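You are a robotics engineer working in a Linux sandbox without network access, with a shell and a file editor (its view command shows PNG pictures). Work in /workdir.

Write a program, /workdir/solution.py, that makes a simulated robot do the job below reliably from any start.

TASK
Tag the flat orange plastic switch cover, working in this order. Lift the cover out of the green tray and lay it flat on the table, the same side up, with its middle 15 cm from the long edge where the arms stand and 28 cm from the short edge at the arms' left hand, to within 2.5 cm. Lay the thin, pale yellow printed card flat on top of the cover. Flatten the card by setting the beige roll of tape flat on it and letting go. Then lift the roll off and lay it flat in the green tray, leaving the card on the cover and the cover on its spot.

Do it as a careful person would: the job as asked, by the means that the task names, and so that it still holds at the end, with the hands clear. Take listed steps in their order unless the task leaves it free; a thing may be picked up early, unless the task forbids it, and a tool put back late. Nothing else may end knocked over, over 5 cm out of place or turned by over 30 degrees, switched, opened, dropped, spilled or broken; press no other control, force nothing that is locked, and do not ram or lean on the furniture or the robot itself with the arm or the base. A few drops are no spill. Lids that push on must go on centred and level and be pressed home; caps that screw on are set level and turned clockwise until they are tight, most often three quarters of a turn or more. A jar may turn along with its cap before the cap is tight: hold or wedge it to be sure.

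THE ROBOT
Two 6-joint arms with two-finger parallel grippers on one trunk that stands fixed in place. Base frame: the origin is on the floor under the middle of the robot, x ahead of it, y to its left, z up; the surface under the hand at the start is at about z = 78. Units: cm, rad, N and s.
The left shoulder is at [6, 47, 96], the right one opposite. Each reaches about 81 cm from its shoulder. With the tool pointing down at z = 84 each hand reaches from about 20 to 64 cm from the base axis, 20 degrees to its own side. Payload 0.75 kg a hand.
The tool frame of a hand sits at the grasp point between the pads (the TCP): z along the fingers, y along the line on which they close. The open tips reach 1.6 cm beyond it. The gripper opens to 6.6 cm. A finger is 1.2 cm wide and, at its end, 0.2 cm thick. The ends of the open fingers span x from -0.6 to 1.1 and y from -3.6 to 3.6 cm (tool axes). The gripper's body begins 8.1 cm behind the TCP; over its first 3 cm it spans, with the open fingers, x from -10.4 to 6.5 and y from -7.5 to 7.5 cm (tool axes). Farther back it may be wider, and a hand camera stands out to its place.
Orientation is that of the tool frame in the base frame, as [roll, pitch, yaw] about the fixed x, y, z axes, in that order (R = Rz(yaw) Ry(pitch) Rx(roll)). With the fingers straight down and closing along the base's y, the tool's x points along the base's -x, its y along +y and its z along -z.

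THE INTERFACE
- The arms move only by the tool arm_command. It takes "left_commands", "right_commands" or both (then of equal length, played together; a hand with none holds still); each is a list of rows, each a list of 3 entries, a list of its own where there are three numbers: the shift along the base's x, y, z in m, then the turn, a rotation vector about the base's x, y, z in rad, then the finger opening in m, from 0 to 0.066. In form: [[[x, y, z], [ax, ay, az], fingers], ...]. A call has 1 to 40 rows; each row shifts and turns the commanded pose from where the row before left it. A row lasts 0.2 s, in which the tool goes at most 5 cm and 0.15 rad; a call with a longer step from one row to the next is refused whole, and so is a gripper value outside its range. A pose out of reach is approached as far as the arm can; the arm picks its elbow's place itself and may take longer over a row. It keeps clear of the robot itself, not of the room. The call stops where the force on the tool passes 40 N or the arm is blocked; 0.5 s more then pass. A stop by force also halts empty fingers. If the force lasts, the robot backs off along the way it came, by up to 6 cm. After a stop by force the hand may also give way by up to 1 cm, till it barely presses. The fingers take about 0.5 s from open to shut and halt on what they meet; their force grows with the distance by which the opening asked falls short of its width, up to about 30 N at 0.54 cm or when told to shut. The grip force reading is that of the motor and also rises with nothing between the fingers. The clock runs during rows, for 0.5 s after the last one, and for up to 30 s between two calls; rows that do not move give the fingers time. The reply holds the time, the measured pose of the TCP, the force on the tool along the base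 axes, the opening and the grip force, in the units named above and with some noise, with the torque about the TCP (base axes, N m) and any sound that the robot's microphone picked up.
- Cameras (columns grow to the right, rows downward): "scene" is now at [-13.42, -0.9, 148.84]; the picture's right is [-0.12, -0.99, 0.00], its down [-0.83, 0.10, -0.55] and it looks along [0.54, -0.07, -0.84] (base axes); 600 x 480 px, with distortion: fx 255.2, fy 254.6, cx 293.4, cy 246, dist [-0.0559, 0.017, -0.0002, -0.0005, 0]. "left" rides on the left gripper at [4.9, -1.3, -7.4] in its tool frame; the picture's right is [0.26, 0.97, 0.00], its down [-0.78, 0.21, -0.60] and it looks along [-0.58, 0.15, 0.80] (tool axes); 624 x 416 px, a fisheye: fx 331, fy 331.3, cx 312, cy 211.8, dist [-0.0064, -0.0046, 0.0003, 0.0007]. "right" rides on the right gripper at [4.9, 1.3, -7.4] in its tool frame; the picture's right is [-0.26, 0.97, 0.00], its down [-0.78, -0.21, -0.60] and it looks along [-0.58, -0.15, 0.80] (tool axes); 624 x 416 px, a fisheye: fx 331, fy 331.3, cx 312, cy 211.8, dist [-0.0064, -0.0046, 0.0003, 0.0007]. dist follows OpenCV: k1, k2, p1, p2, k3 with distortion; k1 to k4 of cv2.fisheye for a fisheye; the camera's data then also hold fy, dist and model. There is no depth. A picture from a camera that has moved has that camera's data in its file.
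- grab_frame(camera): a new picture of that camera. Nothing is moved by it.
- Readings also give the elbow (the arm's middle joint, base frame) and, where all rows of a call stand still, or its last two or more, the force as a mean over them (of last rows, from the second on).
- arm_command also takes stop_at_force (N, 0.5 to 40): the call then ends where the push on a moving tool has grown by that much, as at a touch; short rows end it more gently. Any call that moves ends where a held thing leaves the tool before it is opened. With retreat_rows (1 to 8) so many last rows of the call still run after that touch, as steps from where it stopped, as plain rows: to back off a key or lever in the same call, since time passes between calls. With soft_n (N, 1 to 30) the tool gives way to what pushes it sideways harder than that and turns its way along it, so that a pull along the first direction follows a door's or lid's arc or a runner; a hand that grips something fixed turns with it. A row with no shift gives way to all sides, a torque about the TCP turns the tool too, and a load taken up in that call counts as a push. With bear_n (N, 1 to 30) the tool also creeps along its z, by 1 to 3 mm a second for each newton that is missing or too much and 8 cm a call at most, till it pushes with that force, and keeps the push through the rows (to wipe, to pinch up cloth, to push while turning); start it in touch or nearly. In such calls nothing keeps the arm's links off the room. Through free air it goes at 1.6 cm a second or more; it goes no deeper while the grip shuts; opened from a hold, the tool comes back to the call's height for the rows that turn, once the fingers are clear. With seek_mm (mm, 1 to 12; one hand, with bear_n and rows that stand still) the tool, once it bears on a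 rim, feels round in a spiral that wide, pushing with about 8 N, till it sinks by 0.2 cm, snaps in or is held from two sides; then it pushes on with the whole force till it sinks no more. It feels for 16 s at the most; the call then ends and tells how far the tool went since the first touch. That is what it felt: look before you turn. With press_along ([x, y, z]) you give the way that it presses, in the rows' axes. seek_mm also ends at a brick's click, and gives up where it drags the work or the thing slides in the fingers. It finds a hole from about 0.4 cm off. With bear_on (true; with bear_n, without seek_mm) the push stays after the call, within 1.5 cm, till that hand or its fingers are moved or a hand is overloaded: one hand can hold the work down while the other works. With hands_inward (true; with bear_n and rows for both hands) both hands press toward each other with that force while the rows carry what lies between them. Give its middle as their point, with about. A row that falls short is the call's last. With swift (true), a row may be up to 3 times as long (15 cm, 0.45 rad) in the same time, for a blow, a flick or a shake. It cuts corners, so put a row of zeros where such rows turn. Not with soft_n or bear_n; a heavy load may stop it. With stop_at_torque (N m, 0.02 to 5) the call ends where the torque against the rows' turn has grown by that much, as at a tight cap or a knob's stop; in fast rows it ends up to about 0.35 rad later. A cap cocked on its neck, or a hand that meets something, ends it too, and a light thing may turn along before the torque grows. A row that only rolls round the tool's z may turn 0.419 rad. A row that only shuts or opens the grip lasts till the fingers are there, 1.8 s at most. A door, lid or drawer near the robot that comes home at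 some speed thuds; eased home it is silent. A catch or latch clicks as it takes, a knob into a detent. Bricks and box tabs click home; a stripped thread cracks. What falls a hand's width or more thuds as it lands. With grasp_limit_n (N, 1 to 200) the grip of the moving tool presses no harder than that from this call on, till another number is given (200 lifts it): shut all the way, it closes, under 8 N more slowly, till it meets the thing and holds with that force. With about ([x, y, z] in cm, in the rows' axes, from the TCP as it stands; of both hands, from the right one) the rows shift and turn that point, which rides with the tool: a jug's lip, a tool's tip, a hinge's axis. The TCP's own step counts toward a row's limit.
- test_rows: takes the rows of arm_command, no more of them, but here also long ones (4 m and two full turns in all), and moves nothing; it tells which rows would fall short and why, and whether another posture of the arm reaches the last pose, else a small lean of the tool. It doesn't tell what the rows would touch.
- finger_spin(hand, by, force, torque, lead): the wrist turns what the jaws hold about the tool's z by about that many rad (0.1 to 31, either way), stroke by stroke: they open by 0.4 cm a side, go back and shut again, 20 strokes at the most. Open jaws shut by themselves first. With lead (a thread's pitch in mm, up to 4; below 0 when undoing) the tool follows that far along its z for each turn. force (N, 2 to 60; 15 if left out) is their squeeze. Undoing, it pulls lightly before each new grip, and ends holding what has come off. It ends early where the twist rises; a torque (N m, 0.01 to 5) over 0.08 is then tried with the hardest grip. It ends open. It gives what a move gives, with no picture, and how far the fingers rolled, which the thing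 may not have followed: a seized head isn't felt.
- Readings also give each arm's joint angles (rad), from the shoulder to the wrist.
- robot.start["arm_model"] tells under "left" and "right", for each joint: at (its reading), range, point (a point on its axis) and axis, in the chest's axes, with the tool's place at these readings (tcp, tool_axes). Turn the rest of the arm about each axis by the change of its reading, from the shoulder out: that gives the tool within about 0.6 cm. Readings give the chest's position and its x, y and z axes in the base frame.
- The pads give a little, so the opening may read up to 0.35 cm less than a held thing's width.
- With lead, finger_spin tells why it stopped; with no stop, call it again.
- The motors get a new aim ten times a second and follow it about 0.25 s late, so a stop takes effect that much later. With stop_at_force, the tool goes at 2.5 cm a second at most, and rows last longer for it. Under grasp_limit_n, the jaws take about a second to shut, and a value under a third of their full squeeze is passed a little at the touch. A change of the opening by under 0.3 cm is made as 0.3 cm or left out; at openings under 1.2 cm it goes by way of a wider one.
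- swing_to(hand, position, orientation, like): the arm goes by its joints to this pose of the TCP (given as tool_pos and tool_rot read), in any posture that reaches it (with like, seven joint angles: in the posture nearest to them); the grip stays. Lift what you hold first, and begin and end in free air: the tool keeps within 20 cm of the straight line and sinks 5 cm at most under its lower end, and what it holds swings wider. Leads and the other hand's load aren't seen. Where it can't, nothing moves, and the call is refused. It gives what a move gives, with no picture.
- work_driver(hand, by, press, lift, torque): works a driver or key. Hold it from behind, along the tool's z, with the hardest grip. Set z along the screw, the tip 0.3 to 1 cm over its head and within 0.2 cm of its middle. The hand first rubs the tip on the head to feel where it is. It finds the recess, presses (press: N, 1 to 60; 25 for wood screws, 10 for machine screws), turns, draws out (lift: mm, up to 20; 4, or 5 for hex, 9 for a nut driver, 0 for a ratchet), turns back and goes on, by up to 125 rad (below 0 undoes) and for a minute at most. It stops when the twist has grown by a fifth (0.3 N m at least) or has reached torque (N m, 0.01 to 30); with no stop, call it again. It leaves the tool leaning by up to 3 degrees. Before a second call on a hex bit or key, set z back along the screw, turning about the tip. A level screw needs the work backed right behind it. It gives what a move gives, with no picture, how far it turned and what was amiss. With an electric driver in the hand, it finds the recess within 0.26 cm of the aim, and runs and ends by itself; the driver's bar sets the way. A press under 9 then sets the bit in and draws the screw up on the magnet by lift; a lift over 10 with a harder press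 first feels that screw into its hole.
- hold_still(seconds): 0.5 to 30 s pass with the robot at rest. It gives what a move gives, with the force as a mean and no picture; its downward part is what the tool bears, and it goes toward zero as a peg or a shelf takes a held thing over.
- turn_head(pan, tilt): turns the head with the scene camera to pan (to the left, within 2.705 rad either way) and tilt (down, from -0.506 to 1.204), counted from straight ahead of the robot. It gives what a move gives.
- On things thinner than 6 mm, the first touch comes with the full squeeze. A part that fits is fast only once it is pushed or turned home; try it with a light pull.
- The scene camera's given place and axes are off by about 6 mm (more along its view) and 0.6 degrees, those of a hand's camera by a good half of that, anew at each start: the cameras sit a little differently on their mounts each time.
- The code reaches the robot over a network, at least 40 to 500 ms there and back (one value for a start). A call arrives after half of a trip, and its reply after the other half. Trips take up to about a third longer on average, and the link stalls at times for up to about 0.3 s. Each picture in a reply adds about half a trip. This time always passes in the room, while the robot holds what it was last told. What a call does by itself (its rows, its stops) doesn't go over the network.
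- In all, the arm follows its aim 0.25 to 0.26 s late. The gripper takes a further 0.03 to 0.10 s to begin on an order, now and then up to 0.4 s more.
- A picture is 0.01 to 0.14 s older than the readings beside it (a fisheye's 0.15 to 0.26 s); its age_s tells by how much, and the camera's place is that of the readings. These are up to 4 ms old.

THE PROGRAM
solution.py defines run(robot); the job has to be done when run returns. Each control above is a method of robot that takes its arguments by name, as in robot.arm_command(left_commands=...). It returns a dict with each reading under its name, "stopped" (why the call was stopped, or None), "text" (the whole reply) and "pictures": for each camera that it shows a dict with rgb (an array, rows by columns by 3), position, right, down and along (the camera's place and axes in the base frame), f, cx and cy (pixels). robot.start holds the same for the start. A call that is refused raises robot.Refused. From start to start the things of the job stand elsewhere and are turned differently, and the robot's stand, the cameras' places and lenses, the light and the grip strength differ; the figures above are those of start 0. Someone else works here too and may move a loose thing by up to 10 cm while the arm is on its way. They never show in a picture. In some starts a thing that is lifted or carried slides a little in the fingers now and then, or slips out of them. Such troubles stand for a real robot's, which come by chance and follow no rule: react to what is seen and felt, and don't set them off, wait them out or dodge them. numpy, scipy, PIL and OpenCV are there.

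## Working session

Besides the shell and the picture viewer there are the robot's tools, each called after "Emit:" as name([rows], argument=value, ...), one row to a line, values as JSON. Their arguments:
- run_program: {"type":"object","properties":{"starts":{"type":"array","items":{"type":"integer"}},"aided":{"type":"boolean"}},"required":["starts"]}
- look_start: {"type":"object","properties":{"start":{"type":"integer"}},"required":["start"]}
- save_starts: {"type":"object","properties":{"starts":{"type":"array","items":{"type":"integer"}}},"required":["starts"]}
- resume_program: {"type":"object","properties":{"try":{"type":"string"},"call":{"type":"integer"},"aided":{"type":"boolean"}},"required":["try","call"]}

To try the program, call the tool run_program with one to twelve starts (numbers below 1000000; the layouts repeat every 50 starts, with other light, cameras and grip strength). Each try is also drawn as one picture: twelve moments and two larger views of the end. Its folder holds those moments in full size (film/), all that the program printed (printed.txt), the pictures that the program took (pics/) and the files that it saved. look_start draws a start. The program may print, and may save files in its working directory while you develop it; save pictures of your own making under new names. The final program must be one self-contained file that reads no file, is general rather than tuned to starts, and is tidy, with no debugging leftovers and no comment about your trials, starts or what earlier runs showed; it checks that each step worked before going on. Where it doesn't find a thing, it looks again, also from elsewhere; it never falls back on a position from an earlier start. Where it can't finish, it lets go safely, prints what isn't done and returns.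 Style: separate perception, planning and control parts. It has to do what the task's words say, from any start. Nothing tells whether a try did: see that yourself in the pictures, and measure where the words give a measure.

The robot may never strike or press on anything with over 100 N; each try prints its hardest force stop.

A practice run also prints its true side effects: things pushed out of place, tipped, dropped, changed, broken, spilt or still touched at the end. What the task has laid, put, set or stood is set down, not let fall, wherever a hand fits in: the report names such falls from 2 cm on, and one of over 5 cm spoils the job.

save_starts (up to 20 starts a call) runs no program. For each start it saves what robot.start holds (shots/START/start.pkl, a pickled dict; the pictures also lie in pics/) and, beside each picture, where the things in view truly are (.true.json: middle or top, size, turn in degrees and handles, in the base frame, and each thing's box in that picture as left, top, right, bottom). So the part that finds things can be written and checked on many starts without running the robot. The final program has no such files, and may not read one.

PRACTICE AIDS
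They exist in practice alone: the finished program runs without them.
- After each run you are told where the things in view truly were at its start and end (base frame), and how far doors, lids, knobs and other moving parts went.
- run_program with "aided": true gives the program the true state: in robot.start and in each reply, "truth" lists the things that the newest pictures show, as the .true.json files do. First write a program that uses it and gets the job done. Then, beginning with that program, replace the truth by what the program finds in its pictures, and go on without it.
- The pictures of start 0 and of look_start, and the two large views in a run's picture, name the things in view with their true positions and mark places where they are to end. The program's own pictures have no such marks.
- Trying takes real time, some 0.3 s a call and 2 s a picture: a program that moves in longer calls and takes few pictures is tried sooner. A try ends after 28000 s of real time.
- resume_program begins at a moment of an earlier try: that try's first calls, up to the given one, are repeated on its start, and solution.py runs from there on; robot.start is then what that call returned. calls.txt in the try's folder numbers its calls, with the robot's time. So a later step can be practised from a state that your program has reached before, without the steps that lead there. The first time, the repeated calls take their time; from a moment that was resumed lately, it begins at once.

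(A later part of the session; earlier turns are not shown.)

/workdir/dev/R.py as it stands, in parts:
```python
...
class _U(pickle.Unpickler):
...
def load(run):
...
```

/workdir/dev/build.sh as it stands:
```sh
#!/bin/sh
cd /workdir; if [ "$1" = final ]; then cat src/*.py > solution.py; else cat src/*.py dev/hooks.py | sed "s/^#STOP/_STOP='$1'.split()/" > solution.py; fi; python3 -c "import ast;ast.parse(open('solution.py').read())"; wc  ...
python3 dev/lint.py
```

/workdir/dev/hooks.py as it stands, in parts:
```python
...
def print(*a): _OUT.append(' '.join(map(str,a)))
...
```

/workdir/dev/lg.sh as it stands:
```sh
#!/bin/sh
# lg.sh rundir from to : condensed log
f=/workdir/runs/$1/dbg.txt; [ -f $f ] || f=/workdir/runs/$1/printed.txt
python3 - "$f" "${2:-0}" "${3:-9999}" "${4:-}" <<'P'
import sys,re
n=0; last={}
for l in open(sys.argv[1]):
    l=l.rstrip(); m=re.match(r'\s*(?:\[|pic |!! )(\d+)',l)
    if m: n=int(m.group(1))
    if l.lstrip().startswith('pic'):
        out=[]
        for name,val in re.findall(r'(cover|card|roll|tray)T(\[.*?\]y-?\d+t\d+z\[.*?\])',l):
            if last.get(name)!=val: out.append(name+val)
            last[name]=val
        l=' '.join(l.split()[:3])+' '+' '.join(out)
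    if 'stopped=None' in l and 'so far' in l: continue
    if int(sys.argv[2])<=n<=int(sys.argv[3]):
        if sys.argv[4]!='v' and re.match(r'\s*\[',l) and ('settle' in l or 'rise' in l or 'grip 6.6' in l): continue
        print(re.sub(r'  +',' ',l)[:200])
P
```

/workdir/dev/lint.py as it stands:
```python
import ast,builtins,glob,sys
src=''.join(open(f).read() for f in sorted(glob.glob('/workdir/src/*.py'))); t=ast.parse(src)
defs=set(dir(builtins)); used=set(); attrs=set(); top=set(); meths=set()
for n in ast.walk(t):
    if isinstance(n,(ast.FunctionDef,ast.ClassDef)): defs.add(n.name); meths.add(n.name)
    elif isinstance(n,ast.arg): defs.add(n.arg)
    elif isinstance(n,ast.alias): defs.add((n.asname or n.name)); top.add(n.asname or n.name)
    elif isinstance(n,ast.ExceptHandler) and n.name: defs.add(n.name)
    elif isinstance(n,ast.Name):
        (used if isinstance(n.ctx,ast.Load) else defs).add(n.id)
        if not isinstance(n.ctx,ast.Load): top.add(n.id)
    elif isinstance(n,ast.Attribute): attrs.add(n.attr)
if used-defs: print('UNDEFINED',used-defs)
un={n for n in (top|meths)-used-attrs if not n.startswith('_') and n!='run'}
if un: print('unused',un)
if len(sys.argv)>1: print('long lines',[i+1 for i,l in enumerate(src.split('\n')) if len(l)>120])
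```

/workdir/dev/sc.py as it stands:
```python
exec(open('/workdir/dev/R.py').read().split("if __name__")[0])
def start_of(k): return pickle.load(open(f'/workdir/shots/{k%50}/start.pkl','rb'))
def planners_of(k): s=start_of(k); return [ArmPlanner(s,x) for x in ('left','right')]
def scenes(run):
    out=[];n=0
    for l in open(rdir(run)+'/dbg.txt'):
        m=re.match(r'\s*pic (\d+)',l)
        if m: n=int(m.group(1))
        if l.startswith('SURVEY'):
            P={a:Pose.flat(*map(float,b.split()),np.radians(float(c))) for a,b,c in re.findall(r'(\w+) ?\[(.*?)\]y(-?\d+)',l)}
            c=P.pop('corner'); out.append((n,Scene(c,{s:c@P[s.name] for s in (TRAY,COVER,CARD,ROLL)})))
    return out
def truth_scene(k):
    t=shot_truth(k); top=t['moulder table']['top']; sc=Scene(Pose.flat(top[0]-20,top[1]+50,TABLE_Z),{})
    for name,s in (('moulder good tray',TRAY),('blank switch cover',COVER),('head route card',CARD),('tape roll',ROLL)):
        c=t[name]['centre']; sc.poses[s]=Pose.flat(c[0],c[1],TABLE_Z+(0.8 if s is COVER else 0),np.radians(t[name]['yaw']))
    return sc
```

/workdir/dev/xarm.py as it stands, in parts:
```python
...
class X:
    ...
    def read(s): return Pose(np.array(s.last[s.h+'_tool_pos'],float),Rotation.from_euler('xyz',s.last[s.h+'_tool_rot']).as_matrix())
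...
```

```bash
cd /workdir && cat dev/R.py | head -40; python3 - <<'E'
exec(open('/workdir/dev/R.py').read().split("if __name__")[0])
L={x[0]:x for x in _U(open('/workdir/runs/033_start102/log.pkl','rb')).load()}
for n in (89,91):
    print(n,L[n][1]); 
    for r in L[n][2]['left_commands']: print('  ',np.round(np.array(r[0])*100,2),np.round(np.degrees(r[1]),1),r[2])
    print({k:v for k,v in L[n][3].items() if k.startswith('left') or k in('sound','sounds','time')})
print([k for k in L[91][3]])
L={x[0]:x for x in _U(open('/workdir/runs/034_start102/log.pkl','rb')).load()}
for n in (20,22):
    print(n,L[n][1]); 
    for r in L[n][2]['left_commands']: print('  ',np.round(np.array(r[0])*100,2),np.round(np.degrees(r[1]),1),r[2])
    print({k:v for k,v in L[n][3].items() if k.startswith('left') or k in('sound','sounds','time')})
E
sed -n 85,95p runs/033_start102/calls.txt | cut -c1-300
```

```text
import sys,glob,pickle,json,re,os,cv2,numpy as np
src=''.join(open(f).read() for f in sorted(glob.glob('/workdir/src/*.py')))
exec(compile(src,'src','exec'),globals())
np.set_printoptions(precision=2,suppress=True,linewidth=200)
NAMES={'blank switch cover':COVER,'head route card':CARD,'tape roll':ROLL,'moulder good tray':TRAY}
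class _U(pickle.Unpickler):
    def find_class(s,m,n): return globals()[n] if n in ('Pose','Expectation','Bias','Doubt','Scene','Shape') else super().find_class(m,n)
def rdir(run): return run if os.path.isdir(run) else '/workdir/runs/'+run
def load(run):
    d=rdir(run); L=_U(open(d+'/log.pkl','rb')).load()
    files=sorted(f for f in glob.glob(d+'/pics/*.png') if not os.path.basename(f).startswith('000_'))
    out={}; k=0
    for n,name,kw,r,p in L:
        if name=='grab_frame':
            c=kw['camera']
            while k<len(files) and c not in os.path.basename(files[k]): k+=1
            if k<len(files): out[n]=dict(file=files[k],meta=p[c],reply=r,camera=c); k+=1
    return out
def pic(e): return {**e['meta'],'rgb':cv2.imread(e['file'])[...,::-1].copy()}
def truth(e): return {NAMES[t['name']]:t for t in e['reply'].get('truth',[]) if t['name'] in NAMES and 'centre' in t}
def shot_truth(k):
    d={}
    for f in glob.glob(f'/workdir/shots/{k%50}/pics/*.true.json'):
        t=json.load(open(f)); t=t if isinstance(t,list) else t.get('things',t)
        for x in t: d.setdefault(x['name'],{}).update(x)
    return d
def table_top(run): return shot_truth(int(run.split('start')[-1]))['moulder table']['top']
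def montage(ims,n=3,sc=0.8,out='/tmp/m.png'):
    res=[]
    for label,im in ims:
        im=np.ascontiguousarray(im)
        if im.shape[:2]==(480,600): im=im[70:290,170:500]
        im=cv2.resize(im,(int(624*sc),int(416*sc)),interpolation=cv2.INTER_AREA if im.shape[1]>624*sc else cv2.INTER_CUBIC)
        cv2.putText(im,label,(3,16),0,0.5,(255,0,255),2); res.append(im)
    while len(res)%n: res.append(np.zeros_like(res[0]))
    cv2.imwrite(out,np.vstack([np.hstack(res[i:i+n]) for i in range(0,len(res),n)]))
if __name__=='__main__':
    ims=[]
    for a in sys.argv[3:]:
        run,ns=a.split(':'); P=load(run)
89 arm_command
   [ 0.3  -0.32  1.94] [-1.3 -1.1  0.3] 0.0
   [-0.01  0.    1.99] [-0.1 -0.  -0. ] 0.0
   [-0.04  0.03  1.99] [-0.  0. -0.] 0.0
   [0. 0. 0.] [0. 0. 0.] 0.0
{'time': 153.6, 'left_tool_pos': [38.45, 17.65, 84.84], 'left_tool_rot': [-3.115, 0.352, 3.121], 'left_force': [-0.4, 0.0, -13.7], 'left_torque': [-0.28, -0.28, -0.13], 'left_gripper_width': 1.67, 'left_finger_force': 30.6, 'left_joint angles': [0.843, 0.323, 0.0, 1.93, -0.391, 0.661, 1.1], 'left_elbow': [16.09, 35.69, 122.51], "left joints allow a turn about the tool's z of": [4.189, -1.92]}
91 arm_command
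   [-0.13 -0.03 -1.33] [ 1.6  1.4 -0.2] 0.0
   [ 0.63 -1.71 -0.09] [ 0.  -0.  -1.4] 0.0
   [ 0.68 -1.68  0.2 ] [-0.  -0.1 -1.3] 0.0
   [ 0.56 -1.37  1.17] [-0.  -0.  -1.1] 0.0
   [ 0.7  -1.73  0.05] [-0.  -0.1 -1.4] 0.0
   [ 0.71 -1.75 -0.03] [-0.  -0.1 -1.4] 0.0
   [ 0.71 -1.75 -0.03] [-0.  -0.1 -1.4] 0.0
   [0. 0. 0.] [0. 0. 0.] 0.0
{'time': 159.3, 'left_tool_pos': [42.66, 7.44, 86.2], 'left_tool_rot': [-3.108, 0.358, 2.99], 'left_force': [-10.8, 15.8, -1.8], 'left_torque': [-0.25, -0.26, -0.13], 'left_gripper_width': 1.53, 'left_finger_force': 31.3, 'left_joint angles': [0.902, 0.571, 0.0, 1.452, -0.29, 0.853, 0.908], 'left_elbow': [19.1, 30.3, 117.99], "left joints allow a turn about the tool's z of": [3.84, -2.094]}
['stopped', 'time', 'left_tool_pos', 'left_tool_rot', 'left_force', 'left_torque', 'left_gripper_width', 'left_finger_force', 'left_joint angles', 'left_elbow', 'right_tool_pos', 'right_tool_rot', 'right_force', 'right_torque', 'right_gripper_width', 'right_finger_force', 'right_joint angles', 'right_elbow', "left joints allow a turn about the tool's z of", 'chest position', 'chest axes', 'head pan, tilt', 'truth']
20 arm_command
   [ 0.29 -0.3   1.52] [-1. -1.  0.] 0.0
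   [ 0.23 -0.3   1.53] [-0.7 -0.5  0.1] 0.0
   [ 0.01 -0.02  1.57] [-0.1 -0.  -0. ] 0.0
   [-0.03  0.03  1.58] [-0.  0. -0.] 0.0
   [0. 0. 0.] [0. 0. 0.] 0.0
{'time': 157.4, 'left_tool_pos': [37.36, 17.65, 84.78], 'left_tool_rot': [-3.112, 0.352, -2.941], 'left_force': [-0.5, 0.1, -13.5], 'left_torque': [-0.26, -0.18, -0.19], 'left_gripper_width': 2.11, 'left_finger_force': 30.2, 'left_joint angles': [0.888, 0.335, 0.0, 1.915, -0.445, 0.747, 1.391], 'left_elbow': [15.8, 35.01, 122.42], "left joints allow a turn about the tool's z of": [4.363, -1.571]}
22 arm_command
   [-0.03 -0.19 -1.06] [ 1.3  1.1 -0.5] 0.0
   [ 0.7  -1.63 -0.12] [ 0.1  0.  -2.5] 0.0
   [ 0.79 -1.69  0.5 ] [-0.  -0.1 -2.6] 0.0
   [ 0.73 -1.57  0.87] [-0.  -0.1 -2.4] 0.0
   [ 0.81 -1.75 -0.01] [-0.  -0.1 -2.7] 0.0
   [ 0.81 -1.75 -0.03] [-0.  -0.1 -2.7] 0.0
   [ 0.81 -1.75 -0.03] [-0.  -0.1 -2.7] 0.0
   [0. 0. 0.] [0. 0. 0.] 0.0
{'time': 163.5, 'left_tool_pos': [42.39, 7.21, 86.35], 'left_tool_rot': [-3.107, 0.353, 3.072], 'left_force': [-11.9, 15.9, -2.1], 'left_torque': [-0.24, -0.31, -0.14], 'left_gripper_width': 1.74, 'left_finger_force': 31.1, 'left_joint angles': [0.918, 0.581, 0.0, 1.428, -0.307, 0.89, 1.005], 'left_elbow': [19.01, 30.01, 117.79], "left joints allow a turn about the tool's z of": [4.014, -1.92]}
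85 146.4 s grab_frame
86 149.3 s arm_command
87 150.5 s arm_command
88 152.0 s arm_command
89 153.6 s arm_command
90 153.8 s grab_frame
91 159.3 s arm_command
92 159.5 s grab_frame
93 161.9 s arm_command
94 162.2 s grab_frame
95 167.2 s arm_command
```

```bash
cd /workdir && cat > solution.py <<'E'
import numpy as np
ROWS=[([-0.13,-0.03,-1.33],[1.6,1.4,-0.2]),([0.63,-1.71,-0.09],[0,0,-1.4]),([0.68,-1.68,0.2],[0,-0.1,-1.3]),([0.56,-1.37,1.17],[0,0,-1.1]),([0.7,-1.73,0.05],[0,-0.1,-1.4]),([0.71,-1.75,-0.03],[0,-0.1,-1.4]),([0.71,-1.75,-0.03],[0,-0.1,-1.4])]
def show(robot,tag):
    r=robot.grab_frame(camera='left'); s=robot.grab_frame(camera='scene')
    T={t['name'][-4:]:t for t in r['truth']+s['truth'] if 'centre' in t}
    print(tag,r.get('time'),[(k,T[k]['centre'],T[k]['tilt'],T[k]['foot_top_z']) for k in ('card','roll') if k in T])
def run(robot):
    show(robot,'a')
    robot.hold_still(seconds=2.8)
    show(robot,'b')
    for i,(s,t) in enumerate(ROWS):
        r=robot.arm_command(left_commands=[[[x/100 for x in s],np.radians(t).tolist(),0.0]])
        print(r['left_tool_pos'],r['left_gripper_width'],end=' ')
        show(robot,i)
E
```

```text
(no output)
```

Emit:
resume_program(try="033_start102", call=90, aided=true)

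```text
start 102: the program ran to its end; ended at 171 s after 26 calls; force stops 0; side effects: tape roll is still touched; picture: runs/036_start102/film.png
truly, at the start (base frame, cm): blank switch cover middle [47.9, -30.0, 79.7], turned 0.0 degrees; moulder table top [50.0, -25.0, 78.0], turned 0.0 degrees; head route card middle [53.1, 17.6, 78.0], turned 103.0 degrees; tape roll middle [38.7, 13.7, 80.4], turned -118.0 degrees; moulder good tray top [47.9, -30.0, 78.8], turned 0.0 degrees; moulder good tray middle [47.9, -30.0, 81.0], turned 0.0 degrees; measuring jug middle [50.9, -55.0, 85.2], turned 90.0 degrees
truly, at the end (base frame, cm): blank switch cover middle [45.2, -2.9, 78.9], turned 1.0 degrees; moulder table top [50.0, -25.0, 78.0], turned 0.0 degrees; head route card middle [44.4, -3.0, 79.8], turned -178.0 degrees; tape roll middle [42.2, 3.9, 85.8], turned -124.0 degrees; moulder good tray top [47.9, -30.0, 78.8], turned 0.0 degrees; measuring jug middle [50.9, -55.0, 85.2], turned 90.0 degrees; moulder good tray middle [47.9, -30.0, 81.0], turned 0.0 degrees
a None [('card', [44.4, -3.0, 79.8], 0, [79.8, 79.8]), ('roll', [38.4, 14.0, 84.4], 1, [81.9, 86.9])]
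b None [('card', [44.4, -3.0, 79.8], 0, [79.8, 79.8]), ('roll', [38.5, 13.9, 84.6], 0, [82.1, 87.0])]
[38.73, 17.42, 85.26] 1.67 0 None [('card', [44.4, -3.0, 79.8], 0, [79.8, 79.8]), ('roll', [38.7, 13.8, 84.8], 0, [82.3, 87.2])]
[39.2, 15.82, 85.11] 1.67 1 None [('card', [44.4, -3.0, 79.8], 0, [79.8, 79.8]), ('roll', [39.1, 12.1, 84.6], 1, [82.2, 87.1])]
[39.99, 14.06, 85.25] 1.67 2 None [('card', [44.4, -3.0, 79.8], 0, [79.8, 79.8]), ('roll', [39.7, 10.4, 84.8], 0, [82.3, 87.2])]
[40.54, 12.66, 86.39] 1.67 3 None [('card', [44.4, -3.0, 79.8], 0, [79.8, 79.8]), ('roll', [40.2, 9.0, 86.0], 1, [83.5, 88.5])]
[41.31, 11.04, 86.42] 1.67 4 None [('card', [44.4, -3.0, 79.8], 0, [79.8, 79.8]), ('roll', [40.8, 7.4, 85.9], 0, [83.5, 88.4])]
[41.96, 9.24, 86.3] 1.6 5 None [('card', [44.4, -3.0, 79.8], 0, [79.8, 79.8]), ('roll', [41.4, 5.6, 85.8], 2, [83.2, 88.5])]
[42.67, 7.57, 86.19] 1.6 6 None [('card', [44.4, -3.0, 79.8], 0, [79.8, 79.8]), ('roll', [42.2, 3.9, 85.8], 2, [83.2, 88.4])]
```

```bash
cd /workdir && cat > solution.py <<'E'
import numpy as np
ROWS=[([-0.13,-0.03,-1.33+1.5],[1.6,1.4,-0.2]),([0.63,-1.71,-0.09],[0,0,-1.4]),([0.68,-1.68,0.2],[0,-0.1,-1.3]),([0.56,-1.37,1.17],[0,0,-1.1]),([0.7,-1.73,0.05],[0,-0.1,-1.4]),([0.71,-1.75,-0.03],[0,-0.1,-1.4]),([0.71,-1.75,-0.03],[0,-0.1,-1.4]),([0,0,0],[0,0,0])]
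def show(robot,tag):
    r=robot.grab_frame(camera='left'); s=robot.grab_frame(camera='scene')
    T={t['name'][-4:]:t for t in r['truth']+s['truth'] if 'centre' in t}
    print(tag,[(k,T[k]['centre'],T[k]['tilt'],T[k]['foot_top_z']) for k in ('card','roll') if k in T])
def run(robot):
    robot.hold_still(seconds=2.8)
    r=robot.arm_command(left_commands=[[[x/100 for x in s],np.radians(t).tolist(),0.0] for s,t in ROWS])
    print(r['left_tool_pos'],r['left_gripper_width'],end=' ')
    show(robot,0)
E
```

```text
(no output)
```

Emit:
resume_program(try="033_start102", call=90, aided=true)

```text
start 102: the program ran to its end; ended at 161 s after 4 calls; force stops 0; side effects: tape roll is still touched; picture: runs/037_start102/film.png
truly, at the start (base frame, cm): blank switch cover middle [47.9, -30.0, 79.7], turned 0.0 degrees; moulder table top [50.0, -25.0, 78.0], turned 0.0 degrees; head route card middle [53.1, 17.6, 78.0], turned 103.0 degrees; tape roll middle [38.7, 13.7, 80.4], turned -118.0 degrees; moulder good tray top [47.9, -30.0, 78.8], turned 0.0 degrees; moulder good tray middle [47.9, -30.0, 81.0], turned 0.0 degrees; measuring jug middle [50.9, -55.0, 85.2], turned 90.0 degrees
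truly, at the end (base frame, cm): blank switch cover middle [45.2, -2.9, 78.9], turned 1.0 degrees; moulder table top [50.0, -25.0, 78.0], turned 0.0 degrees; head route card middle [44.4, -3.0, 79.8], turned -178.0 degrees; tape roll middle [41.9, 3.9, 87.3], turned -127.0 degrees; moulder good tray top [47.9, -30.0, 78.8], turned 0.0 degrees; measuring jug middle [50.9, -55.0, 85.2], turned 90.0 degrees; moulder good tray middle [47.9, -30.0, 81.0], turned 0.0 degrees
[42.65, 7.41, 87.7] 1.67 0 [('card', [44.4, -3.0, 79.8], 0, [79.8, 79.8]), ('roll', [41.9, 3.9, 87.2], 1, [84.8, 89.7])]
```

```bash
cd /workdir && dev/build.sh && (time python3 dev/sim.py '[0]' 0 '[k for k in range(30) if k!=19]' 2>&1 | tail -40 | cut -c1-200) 2>&1
```

```text
2176 solution.py
0/0 [50. -8.] c:r10 dl4 lay(az-15 dip27-38 off0.8 r8 b0.2 y22 c5) r:l42 r:r10 6s
1/0 [44. -8.] c:r0 dl4 lay(az-7 dip22-38 off0.0 r12 b0.3 y39 c5) r:r10 r:r10 11s
2/0 [45. -3.] c:r10 dl4 lay(az-22 dip22-38 off0.0 r12 b0.2 y-40 c5) r:l20 r:r10 8s
3/0 [45. -4.] c:r10 dl3 lay(az-22 dip22-38 off0.0 r13 b0.8 y-25 c5) r:l20 r:r10 7s
4/0 [ 44. -10.] c:r0 dl4 lay(az-22 dip22-38 off0.2 r13 b1.3 y-12 c5) r:r20 r:r10 10s
5/0 [46. -4.] c:r20 dl5 lay(az-7 dip22-32 off0.8 r12 b0.7 y-8 c5) r:l20 r:r10 5s
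6/0 [45. -3.] c:r10 dl6 lay(az0 dip22-32 off1.4 r13 b0.0 y-13 c5) r:l20 r:r10 8s
7/0 [45. -3.] c:r10 dl4 lay(az-15 dip27-38 off0.0 r11 b2.1 y15 c5) r:l20 r:r10 6s
8/0 [51.  2.] c:r28 dl15 lay(az7 dip22-32 off0.0 r13 b0.8 y-23 c4) r:l20 r:r28 7s
9/0 [45. -4.] c:r10 dl8 lay(az7 dip27-38 off0.0 r8 b0.0 y36 c5) r:l20 r:r10 11s
10/0 [50.  2.] c:r28 dl5 lay(az-7 dip27-38 off0.0 r8 b1.3 y34 c5) r:l20 r:r28 8s
11/0 [45. -2.] c:r20 dl7 lay(az0 dip22-38 off0.0 r12 b0.4 y-43 c5) r:l20 r:r10 4s
12/0 [46. -4.] c:r10 dl4 lay(az0 dip27-38 off0.0 r8 b0.4 y51 c5) r:l20 r:r10 6s
13/0 [50. -9.] c:r20 dl9 lay(az-15 dip27-32 off1.6 r10 b0.2 y6 c7) r:r20 r:r10 9s
14/0 [45. -6.] c:r10 dl4 lay(az-7 dip22-32 off1.0 r14 b0.2 y6 c5) r:l28 r:r10 9s
15/0 [45. -6.] c:r10 dl6 lay(az-15 dip22-38 off1.2 r13 b0.0 y-3 c5) r:r20 r:r10 7s
16/0 [49. -3.] c:r20 dl7 lay(az0 dip27-38 off0.0 r8 b0.0 y30 c5) r:l28 r:r10 9s
17/0 [51.  1.] c:r28 dl7 lay(az-7 dip22-32 off0.2 r12 b0.6 y-46 c5) r:l20 r:r28 4s
18/0 [50. -4.] c:r20 dl3 lay(az0 dip27-38 off0.4 r8 b0.3 y21 c5) r:l35 r:r10 3s
20/0 [46. -2.] c:r20 dl5 lay(az7 dip27-38 off0.0 r9 b2.2 y26 c5) r:l20 r:r10 11s
21/0 [46. -4.] c:r10 dl3 lay(az0 dip22-32 off1.4 r13 b0.0 y-9 c5) r:l28 r:r10 7s
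22/0 [49.  3.] c:r28 dl11 lay(az7 dip22-32 off0.0 r13 b0.5 y-32 c4) r:l10 r:r28 8s
23/0 [50.  2.] c:r28 dl9 lay(az7 dip22-32 off0.0 r13 b0.4 y-36 c5) r:l20 r:r20 8s
24/0 [44. -3.] c:r10 dl15 lay(az7 dip27-38 off1.4 r8 b0.1 y15 c6) r:r20 r:r10 11s
25/0 [50. 11.] c:r28 c:l10 dl10 lay(az7 dip27-38 off0.0 r9 b2.3 y15 c5) r:l10 r:l10 r:r10 14s
26/0 [44. -3.] c:r10 dl5 lay(az-15 dip22-38 off0.0 r13 b1.9 y21 c5) r:l20 r:r10 8s
27/0 [51. -3.] c:r20 dl9 lay(az0 dip22-32 off0.4 r13 b0.6 y-20 c5) r:r28 r:r10 9s
28/0 [44. -3.] c:r10 dl8 lay(az7 dip27-38 off0.0 r8 b0.3 y31 c5) r:l20 r:r10 9s
29/0 [45. -1.] c:r20 dl4 lay(az-15 dip27-38 off1.4 r11 b0.0 y-3 c5) r:l10 r:r10 13s

real	2m5.718s
user	3m52.567s
sys	0m0.320s
```

```bash
cd /workdir && cat dev/sim.py; sed -n 100,106p runs/033_start102/calls.txt
```

```text
# offline walk through the plans: sim.py seeds [disturb]
exec(open('/workdir/dev/sc.py').read())
from multiprocessing import Pool
import time
def tl(leg): return f"{leg.side[0]}{np.degrees(np.arccos(-leg.grip.axes[2,2])):.0f}"
def jig(rng,p,s=0.6,a=0.04): return Pose.flat(*(p.position+np.r_[rng.normal(0,s,2),0]),p.yaw+rng.normal(0,a))
def one(a):
    k,seed,dist=a; rng=np.random.default_rng(k*100+seed); sc=truth_scene(k); PL=planners_of(k); out=[]; t0=time.time()
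    sc=sc.shifted(np.r_[rng.normal(0,0.8,2),0])
    if dist:
        sh=[COVER,CARD,ROLL][rng.integers(3)]
        for _ in range(100):
            d=rng.uniform(3,10)*heading(rng.uniform(0,6.3)); p=sc.poses[sh].shifted(d); pts=p.place(sh.skeleton)
            ok=Surroundings(sc,without=[sh],close=[COVER,CARD,ROLL]).from_things(pts+0.1*UP).min()>0.0 and TABLE.side_distance(sc.table.local(pts)).max()<0
            if ok: sc=sc.with_pose(sh,p); out.append(f"[{sh.name}{d[:2].round()}]"); break
    cleared=[0]
    def transfer(sc,sh,pos,yaw=None):
        for _ in range(3):
            leg=plan_transfer(PL,sc,sh,pos,yaw)
            if leg is None: return sc,False
            out.append(sh.name[0]+':'+tl(leg)); 
            pl=PL[leg.side=='right']; ar=Surroundings(sc,without=[sh],close=[COVER,CARD]); held=leg.grip.inverse()
            if pl.carry(leg.pick@leg.grip,leg.place@leg.grip,held.place(sh.skeleton),ar,CLEARANCE[sh]) is None: out.append('NOCARRY')
            sc=sc.with_pose(sh,jig(rng,leg.place))
            if flat_distance(leg.place.position,pos)<3: return sc,True
        return sc,False
    def clear(sc):
        cleared[0]+=1; p=plan_clearing(PL,sc) if cleared[0]<3 else None
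        out.append('clear')
        return (sc,False) if p is None else transfer(sc,ROLL,p)
    def fail(w): return f"FAIL {k}/{seed} {w} "+' '.join(out)
    while True:
        sc,ok=transfer(sc,COVER,sc.spot,sc.poses[CARD].yaw+0.8)
        if ok: break
        tm=(sc.poses[TRAY].position-sc.poses[COVER].position)*[1,1,0]
        if sc.lies_on(COVER) is TRAY and np.linalg.norm(tm)>1:
            c=plan_slide(PL,sc,COVER,np.zeros(3),tm)
            if c.then is not None: out.append('slidecover'); sc=sc.with_pose(COVER,jig(rng,sc.poses[COVER].shifted(tm),0.3)); continue
        sc,ok=clear(sc)
        if not ok: return fail('cover')
    for i in range(8):
        pinch,drag=plan_pinch(PL[0],sc),plan_drag(PL,sc)
        if pinch.cost<drag.cost+1.0: break
        if drag.then is None:
            sc,ok=clear(sc)
            if not ok: return fail('card')
            continue
        out.append(f"d{drag.then.side[0]}{np.linalg.norm(drag.then.shift):.0f}"); sc=sc.with_pose(CARD,jig(rng,sc.poses[CARD].shifted(drag.then.shift),0.25))
    else: return fail('drags')
    c=plan_laying(PL[0],sc,pinch.then.grip); l=c.then
    if PL[0].carry(pinch.then.shut,l.viewpoint(),pinch.then.grip.inverse().place(CARD.skeleton),Surroundings(sc,without=[CARD]),2.0,WRIST_UP) is None: out.append('NOCARRY')
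    b=pivot_reach(sc.poses[COVER],l.card,near_edge(l.card@l.grip),l.azimuth)
    out.append(f"lay(az{np.degrees(l.azimuth):.0f} dip{np.degrees(l.tilt):.0f}-{np.degrees(l.dip):.0f} off{flat_distance(l.card.position,sc.poses[COVER].position):.1f} r{b[0]:.0f} b{b[1]:.1f} y{np.degrees(wrap(l.card.yaw-sc.poses[COVER].yaw,np.pi)):.0f} c{c.cost:.0f})")
    sc=sc.with_pose(CARD,jig(rng,l.card))
    sc,ok=transfer(sc,ROLL,(sc.top(COVER)+sc.poses[CARD].position)/2)
    if not ok: return fail('stack')
    sc,ok=transfer(sc,ROLL,sc.poses[TRAY].place([0,0,.8]))
    if not ok: return fail('tray')
    return f"{k}/{seed} {sc.spot[:2].round()} "+' '.join(out)+f" {time.time()-t0:.0f}s"
if __name__=='__main__':
    ks=eval(sys.argv[3]) if len(sys.argv)>3 else range(30)
    with Pool(2) as p:
        for r in p.imap(one,[(k,s,int(sys.argv[2])) for s in eval(sys.argv[1]) for k in ks]): print(r,flush=True)
100 177.0 s arm_command
101 178.5 s arm_command
102 180.7 s arm_command
103 184.6 s arm_command
104 185.9 s turn_head
105 186.1 s grab_frame
106 189.5 s arm_command
```

```bash
cd /workdir && (time python3 dev/sim.py '[1,2]' 1 '[k for k in range(30) if k!=19]' 2>&1 | grep -E 'FAIL|NOCARRY|clear|slidecover|Error|d[lr][0-9]+ d[lr]' | cut -c1-200) 2>&1
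```

```text
0/1 [50. -7.] [cover[ 0. -3.]] slidecover c:r20 dl4 lay(az-7 dip27-38 off0.8 r8 b0.1 y18 c5) r:l42 r:r10 6s
6/1 [46. -3.] [roll[ 6. -6.]] clear r:l10 c:r20 dl6 lay(az0 dip22-32 off1.2 r13 b0.1 y-9 c5) r:l20 r:r10 30s
7/1 [45. -4.] [cover[5. 2.]] slidecover c:r10 dl4 lay(az-7 dip27-38 off0.0 r8 b1.7 y23 c5) r:l20 r:r10 7s
8/1 [49.  2.] [card[ 6. -2.]] c:r28 dl6 dl8 lay(az0 dip22-32 off0.0 r12 b0.4 y-35 c4) r:l20 r:r20 13s
9/1 [44. -4.] [cover[-8. -5.]] slidecover c:r10 dl8 lay(az7 dip27-38 off0.0 r8 b0.1 y36 c5) r:l20 r:r10 9s
14/1 [45. -7.] [cover[3. 5.]] slidecover c:r10 dl4 lay(az-7 dip22-32 off1.0 r14 b0.4 y9 c5) r:l28 r:r10 9s
17/1 [50.  2.] [roll[ 1. -4.]] clear r:l10 c:r28 dl7 lay(az7 dip22-38 off0.2 r13 b0.2 y-43 c5) r:l20 r:r28 33s
18/1 [50. -4.] [card[  3. -10.]] c:r20 clear r:l10 dl13 lay(az0 dip27-38 off0.6 r8 b0.3 y18 c5) r:l28 r:r10 20s
21/1 [44. -2.] [cover[-5. -3.]] slidecover c:r10 dl5 lay(az-15 dip22-38 off0.0 r12 b0.5 y-38 c5) r:l20 r:r10 9s
22/1 [49.  2.] [cover[-2.  3.]] slidecover c:r28 dl11 lay(az0 dip22-32 off0.0 r12 b0.4 y-45 c5) r:l20 r:r28 10s
23/1 [50.  2.] [card[ 7. -6.]] c:r28 dl5 dl11 lay(az15 dip22-32 off0.0 r12 b0.3 y-36 c5) r:l20 r:r28 19s
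26/1 [46. -2.] [card[ 9. -0.]] c:r20 dl4 dl8 lay(az7 dip22-32 off0.8 r13 b1.0 y-24 c5) r:l20 r:r10 10s
1/2 [46. -6.] [cover[-2. -5.]] slidecover c:r10 dl3 lay(az0 dip22-32 off0.0 r13 b1.8 y22 c5) r:r10 r:r10 8s
3/2 [45. -4.] [cover[-1. -5.]] slidecover c:r10 dl3 lay(az-7 dip22-32 off1.2 r14 b0.0 y4 c5) r:l20 r:r10 7s
5/2 [45. -3.] [roll[-0. -3.]] clear r:l10 c:r10 dl5 lay(az-15 dip27-38 off1.4 r11 b0.0 y-3 c5) r:l20 r:r10 37s
6/2 [45. -3.] [roll[7. 0.]] c:r20 dl1 clear r:r42 dl6 lay(az0 dip22-32 off1.2 r13 b0.0 y-6 c5) r:r42 r:r10 27s
7/2 [44. -4.] [cover[-1.  3.]] slidecover c:r10 dl4 lay(az-15 dip27-38 off0.2 r11 b1.9 y14 c5) r:l20 r:r10 8s
9/2 [45. -3.] [cover[5. 5.]] slidecover c:r10 dl8 lay(az7 dip27-38 off0.0 r8 b0.1 y38 c5) r:l20 r:r10 10s
11/2 [45. -2.] [cover[-5.  2.]] slidecover c:r20 dl10 lay(az0 dip22-38 off0.0 r12 b0.3 y-44 c5) r:l20 r:r10 6s
12/2 [45. -4.] [roll[ 3. -3.]] clear r:l10 c:r10 dl4 lay(az7 dip27-38 off0.0 r8 b0.5 y22 c4) r:l20 r:r10 27s
13/2 [50. -7.] [cover[3. 4.]] slidecover c:r20 dl12 dl1 dl0 lay(az0 dip22-32 off1.4 r10 b0.5 y-9 c6) r:r20 r:r10 13s
14/2 [44. -9.] [card[ 6. -7.]] c:r0 dl6 dl6 lay(az-7 dip22-32 off1.0 r14 b0.3 y9 c5) r:r28 r:r10 15s
21/2 [45. -3.] [cover[-8.  3.]] slidecover c:r10 dl3 lay(az7 dip22-32 off1.4 r13 b0.1 y-12 c5) r:l20 r:r10 8s
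23/2 [50.  0.] [cover[-4. -3.]] slidecover c:r28 dl8 lay(az0 dip22-38 off0.0 r12 b0.3 y-34 c5) r:l28 r:r28 7s
26/2 [46. -2.] [roll[-5. -2.]] clear r:l10 c:r20 dl5 lay(az0 dip22-32 off1.0 r14 b0.3 y-52 c6) r:l20 r:r10 28s

real	5m39.884s
user	10m47.780s
sys	0m0.363s
```

Emit:
resume_program(try="033_start102", call=103, aided=true)

```text
start 102: the program ran to its end; ended at 249 s after 37 calls; force stops 0; side effects: none; picture: runs/038_start102/film.png
truly, at the start (base frame, cm): blank switch cover middle [47.9, -30.0, 79.7], turned 0.0 degrees; moulder table top [50.0, -25.0, 78.0], turned 0.0 degrees; head route card middle [53.1, 17.6, 78.0], turned 103.0 degrees; tape roll middle [38.7, 13.7, 80.4], turned -118.0 degrees; moulder good tray top [47.9, -30.0, 78.8], turned 0.0 degrees; moulder good tray middle [47.9, -30.0, 81.0], turned 0.0 degrees; measuring jug middle [50.9, -55.0, 85.2], turned 90.0 degrees
truly, at the end (base frame, cm): blank switch cover middle [45.2, -2.9, 78.9], turned 1.0 degrees; moulder table top [50.0, -25.0, 78.0], turned 0.0 degrees; head route card middle [45.1, -2.9, 79.8], turned -178.0 degrees; tape roll middle [47.9, -30.3, 81.2], turned -140.0 degrees; moulder good tray top [47.9, -30.0, 78.8], turned 0.0 degrees; measuring jug middle [50.9, -55.0, 85.2], turned 90.0 degrees; moulder good tray middle [47.9, -30.0, 81.0], turned 0.0 degrees
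Done.
```

```bash
cd /workdir && dev/lg.sh 038_start102 0 60 | cut -c1-200
```

```text
pic 4 scene cover[45.2, -2.9, 78.9]y1t0z[78.0, 79.8] card[44.4, -3.1, 79.8]y-178t0z[79.8, 79.8] roll[44.1, -2.9, 82.2]y-128t0z[79.8, 84.6]
pic 6 scene 
SURVEY corner [29.73 25.7 78. ]y-0 tray[ 17.76 -54.63 0. ]y-1 cover[ 15.6 -28.53 0. ]y1 card[ 14.8 -28.74 1.8 ]y-178 roll[ 14.17 -27.81 1.8 ]y1
STEP stow_roll
LEG roll right tilt10lo [43.78 -2.17 79.8 ]y106 -> [ 47.24 -29.01 78.8 ]y105
 [8 t196] r at[44.54 -6.58 92.83] w6.59 swing_to err[-0.37 -0.37 -1.18][-0.7 1.9 -0.5] q [ 0.75 0.75 0.87 0.17 1.48 -1.1 ]
pic 9 right 
 locate roll exp [43.78 -2.17 79.8 ]y106 -> [44.3 -3.4 79.8]y106 lean[ 4. -0.2 0. ] rise0.26 vis0.94 m0.86 odd1.0
pic 10 scene 
 inspect roll rel [-0.09 -0.01 -0. ][0. 0. 0.] vis0.91 m0.92 odd0.0
 [11 t199] r at[40.19 -5.43 90.04] w4.40 pick err[ 0.13 0.06 -0.09][ 0.2 -0.4 0.5]
pic 16 right 
 locate roll exp [44.3 -3.4 79.8]y106 -> [44.34 -3.37 79.8 ]y106 lean[ 3.8 0.2 -0. ] rise0.21 vis0.80 m0.84 odd0.5
 [17 t208] r at[39.94 -4.33 82.88] w4.40 pick err[ 0.2 -0.13 0.2 ][ 0.3 -0.2 -0. ]
 [18 t210] r at[39.87 -4.29 82.8 ] w1.76 grip 0.0 31.0
 [19 t212] r at[39.66 -4.41 86.11] w1.65 carry err[-0.21 -0.12 -0.69][-0.7 0.5 0.6]
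pic 20 right card[45.1, -2.9, 79.8]y-178t0z[79.8, 79.8] roll[43.8, -3.5, 82.4]y-137t1z[79.8, 84.9]
 inspect roll rel [-0.4 0.33 -3.11][ 0.3 -0.8 -0. ] vis0.62 m0.93 odd0.3
 [21 t216] r at[39.7 -4.34 89.68] w1.64 carry err[ 0.04 0.07 -0.19][-0.1 0.3 -0.1]
pic 22 right roll[43.8, -3.4, 86.0]y-137t1z[83.4, 88.6]
 inspect roll rel [ 0.08 -0. 0.14][-1.9 -1.6 -0. ] vis0.64 m0.72 odd0.3
 [23 t221] r at[ 41.6 -15.33 94.98] w1.64 carry err[0.25 0.19 0.63][ 0.8 -0. -0.2]
pic 24 right roll[45.8, -14.5, 91.2]y-138t1z[88.7, 93.7]
 inspect roll rel [-0.15 -0. -0.32][ 0.2 1.5 -0. ] vis0.65 m0.65 odd0.3
 [25 t226] r at[ 42.88 -26.64 95.06] w1.64 carry err[-0.16 0.04 0.39][ 0.3 -0.2 -0.1]
pic 26 right roll[47.2, -26.0, 91.3]y-139t0z[88.9, 93.8]
 inspect roll rel [0.08 0.08 0.16][ 2.3 -0.7 -0. ] vis0.64 m0.90 odd0.4
 [27 t230] r at[ 43.32 -30.4 94.33] w1.64 carry err[-0.04 0.12 -0.01][0.3 0.5 0. ]
pic 28 right roll[47.8, -29.9, 90.7]y-139t2z[88.1, 93.3]
 inspect roll rel [0.04 0.02 0.03][ 0. -0.3 0. ] vis0.64 m0.91 odd0.0
pic 29 scene 
 inspect roll rel [-0.12 0.16 -0. ][-0. 0. -0.] vis0.42 m1.00 odd0.0
 [32 t239] r at[ 43.4 -30.65 84.96] w1.62 touch_down F [5.01, 0.6, 6.09]
 [33 t240] r at[ 43.32 -30.58 84.95] w4.42 grip 4.4 0.1
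 [34 t243] r at[ 43.53 -31.52 92.12] w4.42 put err[0.17 0.14 0.25][0.2 0.2 0. ]
pic 37 scene roll[47.9, -30.3, 81.2]y-140t0z[78.8, 83.6]
SURVEY corner [29.73 25.7 78. ]y-0 tray[ 17.77 -54.64 0. ]y-1 cover[ 15.6 -28.53 0. ]y1 card[ 15.06 -27.81 1.8 ]y2 roll[ 17.78 -55.04 0.8 ]y0
STEP None
Done.
```

```bash
cd /workdir && python3 - <<'E'
import glob,re,numpy as np
for d in sorted(glob.glob('runs/0[123]*')):
    try: lines=open(d+'/dbg.txt').read().split('\n')
    except: continue
    tot=None;hist=[];name=None;prev=''
    def flush(end):
        if hist and min(np.cumsum(hist))<(-1.0 if name=='roll' else -0.45): print(d[5:],name,np.round(np.cumsum(hist),1),end)
    for l in lines:
        if 'grip 0.0 3' in l or 'grip 0.0 2' in l: flush('?'); hist=[]
        m=re.search(r'inspect (roll|cover) rel \[(.*?)\]',l)
        if m and 'pic' in prev and 'scene' not in prev:
            name=m[1]; hist.append(float(m[2].split()[2]))
        if l.startswith('Setback') and hist: flush(l[:60]); hist=[]
        if 'touch_down' in l and hist: flush('ok'); hist=[]
        prev=l
E
```

```text
012_start3 cover [ 0.  -0.8 -0.9 -0.9 -0.9] ok
018_start13 roll [-2.8 -2.8 -2.8 -2.8] ok
018_start13 roll [-3. -3. -3. -3. -3.] ok
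018_start13 roll [-2.9 -2.9 -3.  -3.  -3. ] ok
018_start8 cover [ 0.1  0.  -0.6 -0.5 -0.6] ok
018_start8 roll [-3.6] Setback: the left arm was stopped: stopped in row 1 (left ha
021_start13 roll [-0.3 -2.1 -2.1 -2.1 -2.1 -2.1] ok
026_start24 roll [-1.9 -1.8 -1.9] ok
026_start28 cover [ 0.1 -0.6 -0.6 -0.6] ok
026_start28 cover [-0.7 -0.7 -0.7 -0.7] ok
027_start57 cover [-0.4 -0.6 -0.6 -0.6] ok
027_start58 roll [-0.1 -2.4 -2.4 -2.3] ok
027_start61 cover [ 0.  -0.7 -0.7 -0.7] ok
028_start51 cover [-1.1 -1.1] Setback: the right arm was stopped: stopped in row 7 (right 
029_start65 cover [ 0.  -0.  -0.5 -1.1] ok
029_start69 cover [ 0.  -0.6 -0.6 -0.6] ok
033_start102 roll [ 0.  -1.3 -1.3 -1.4] ok
034_start102 roll [-1.6 -1.5 -1.5 -1.6 -1.5] ok
034_start102 cover [-0. -0. -0. -1.] ok
038_start102 roll [-3.1 -3.  -3.3 -3.1 -3.1] ok
```

```bash
cd /workdir && dev/build.sh
```

```text
2176 solution.py
```

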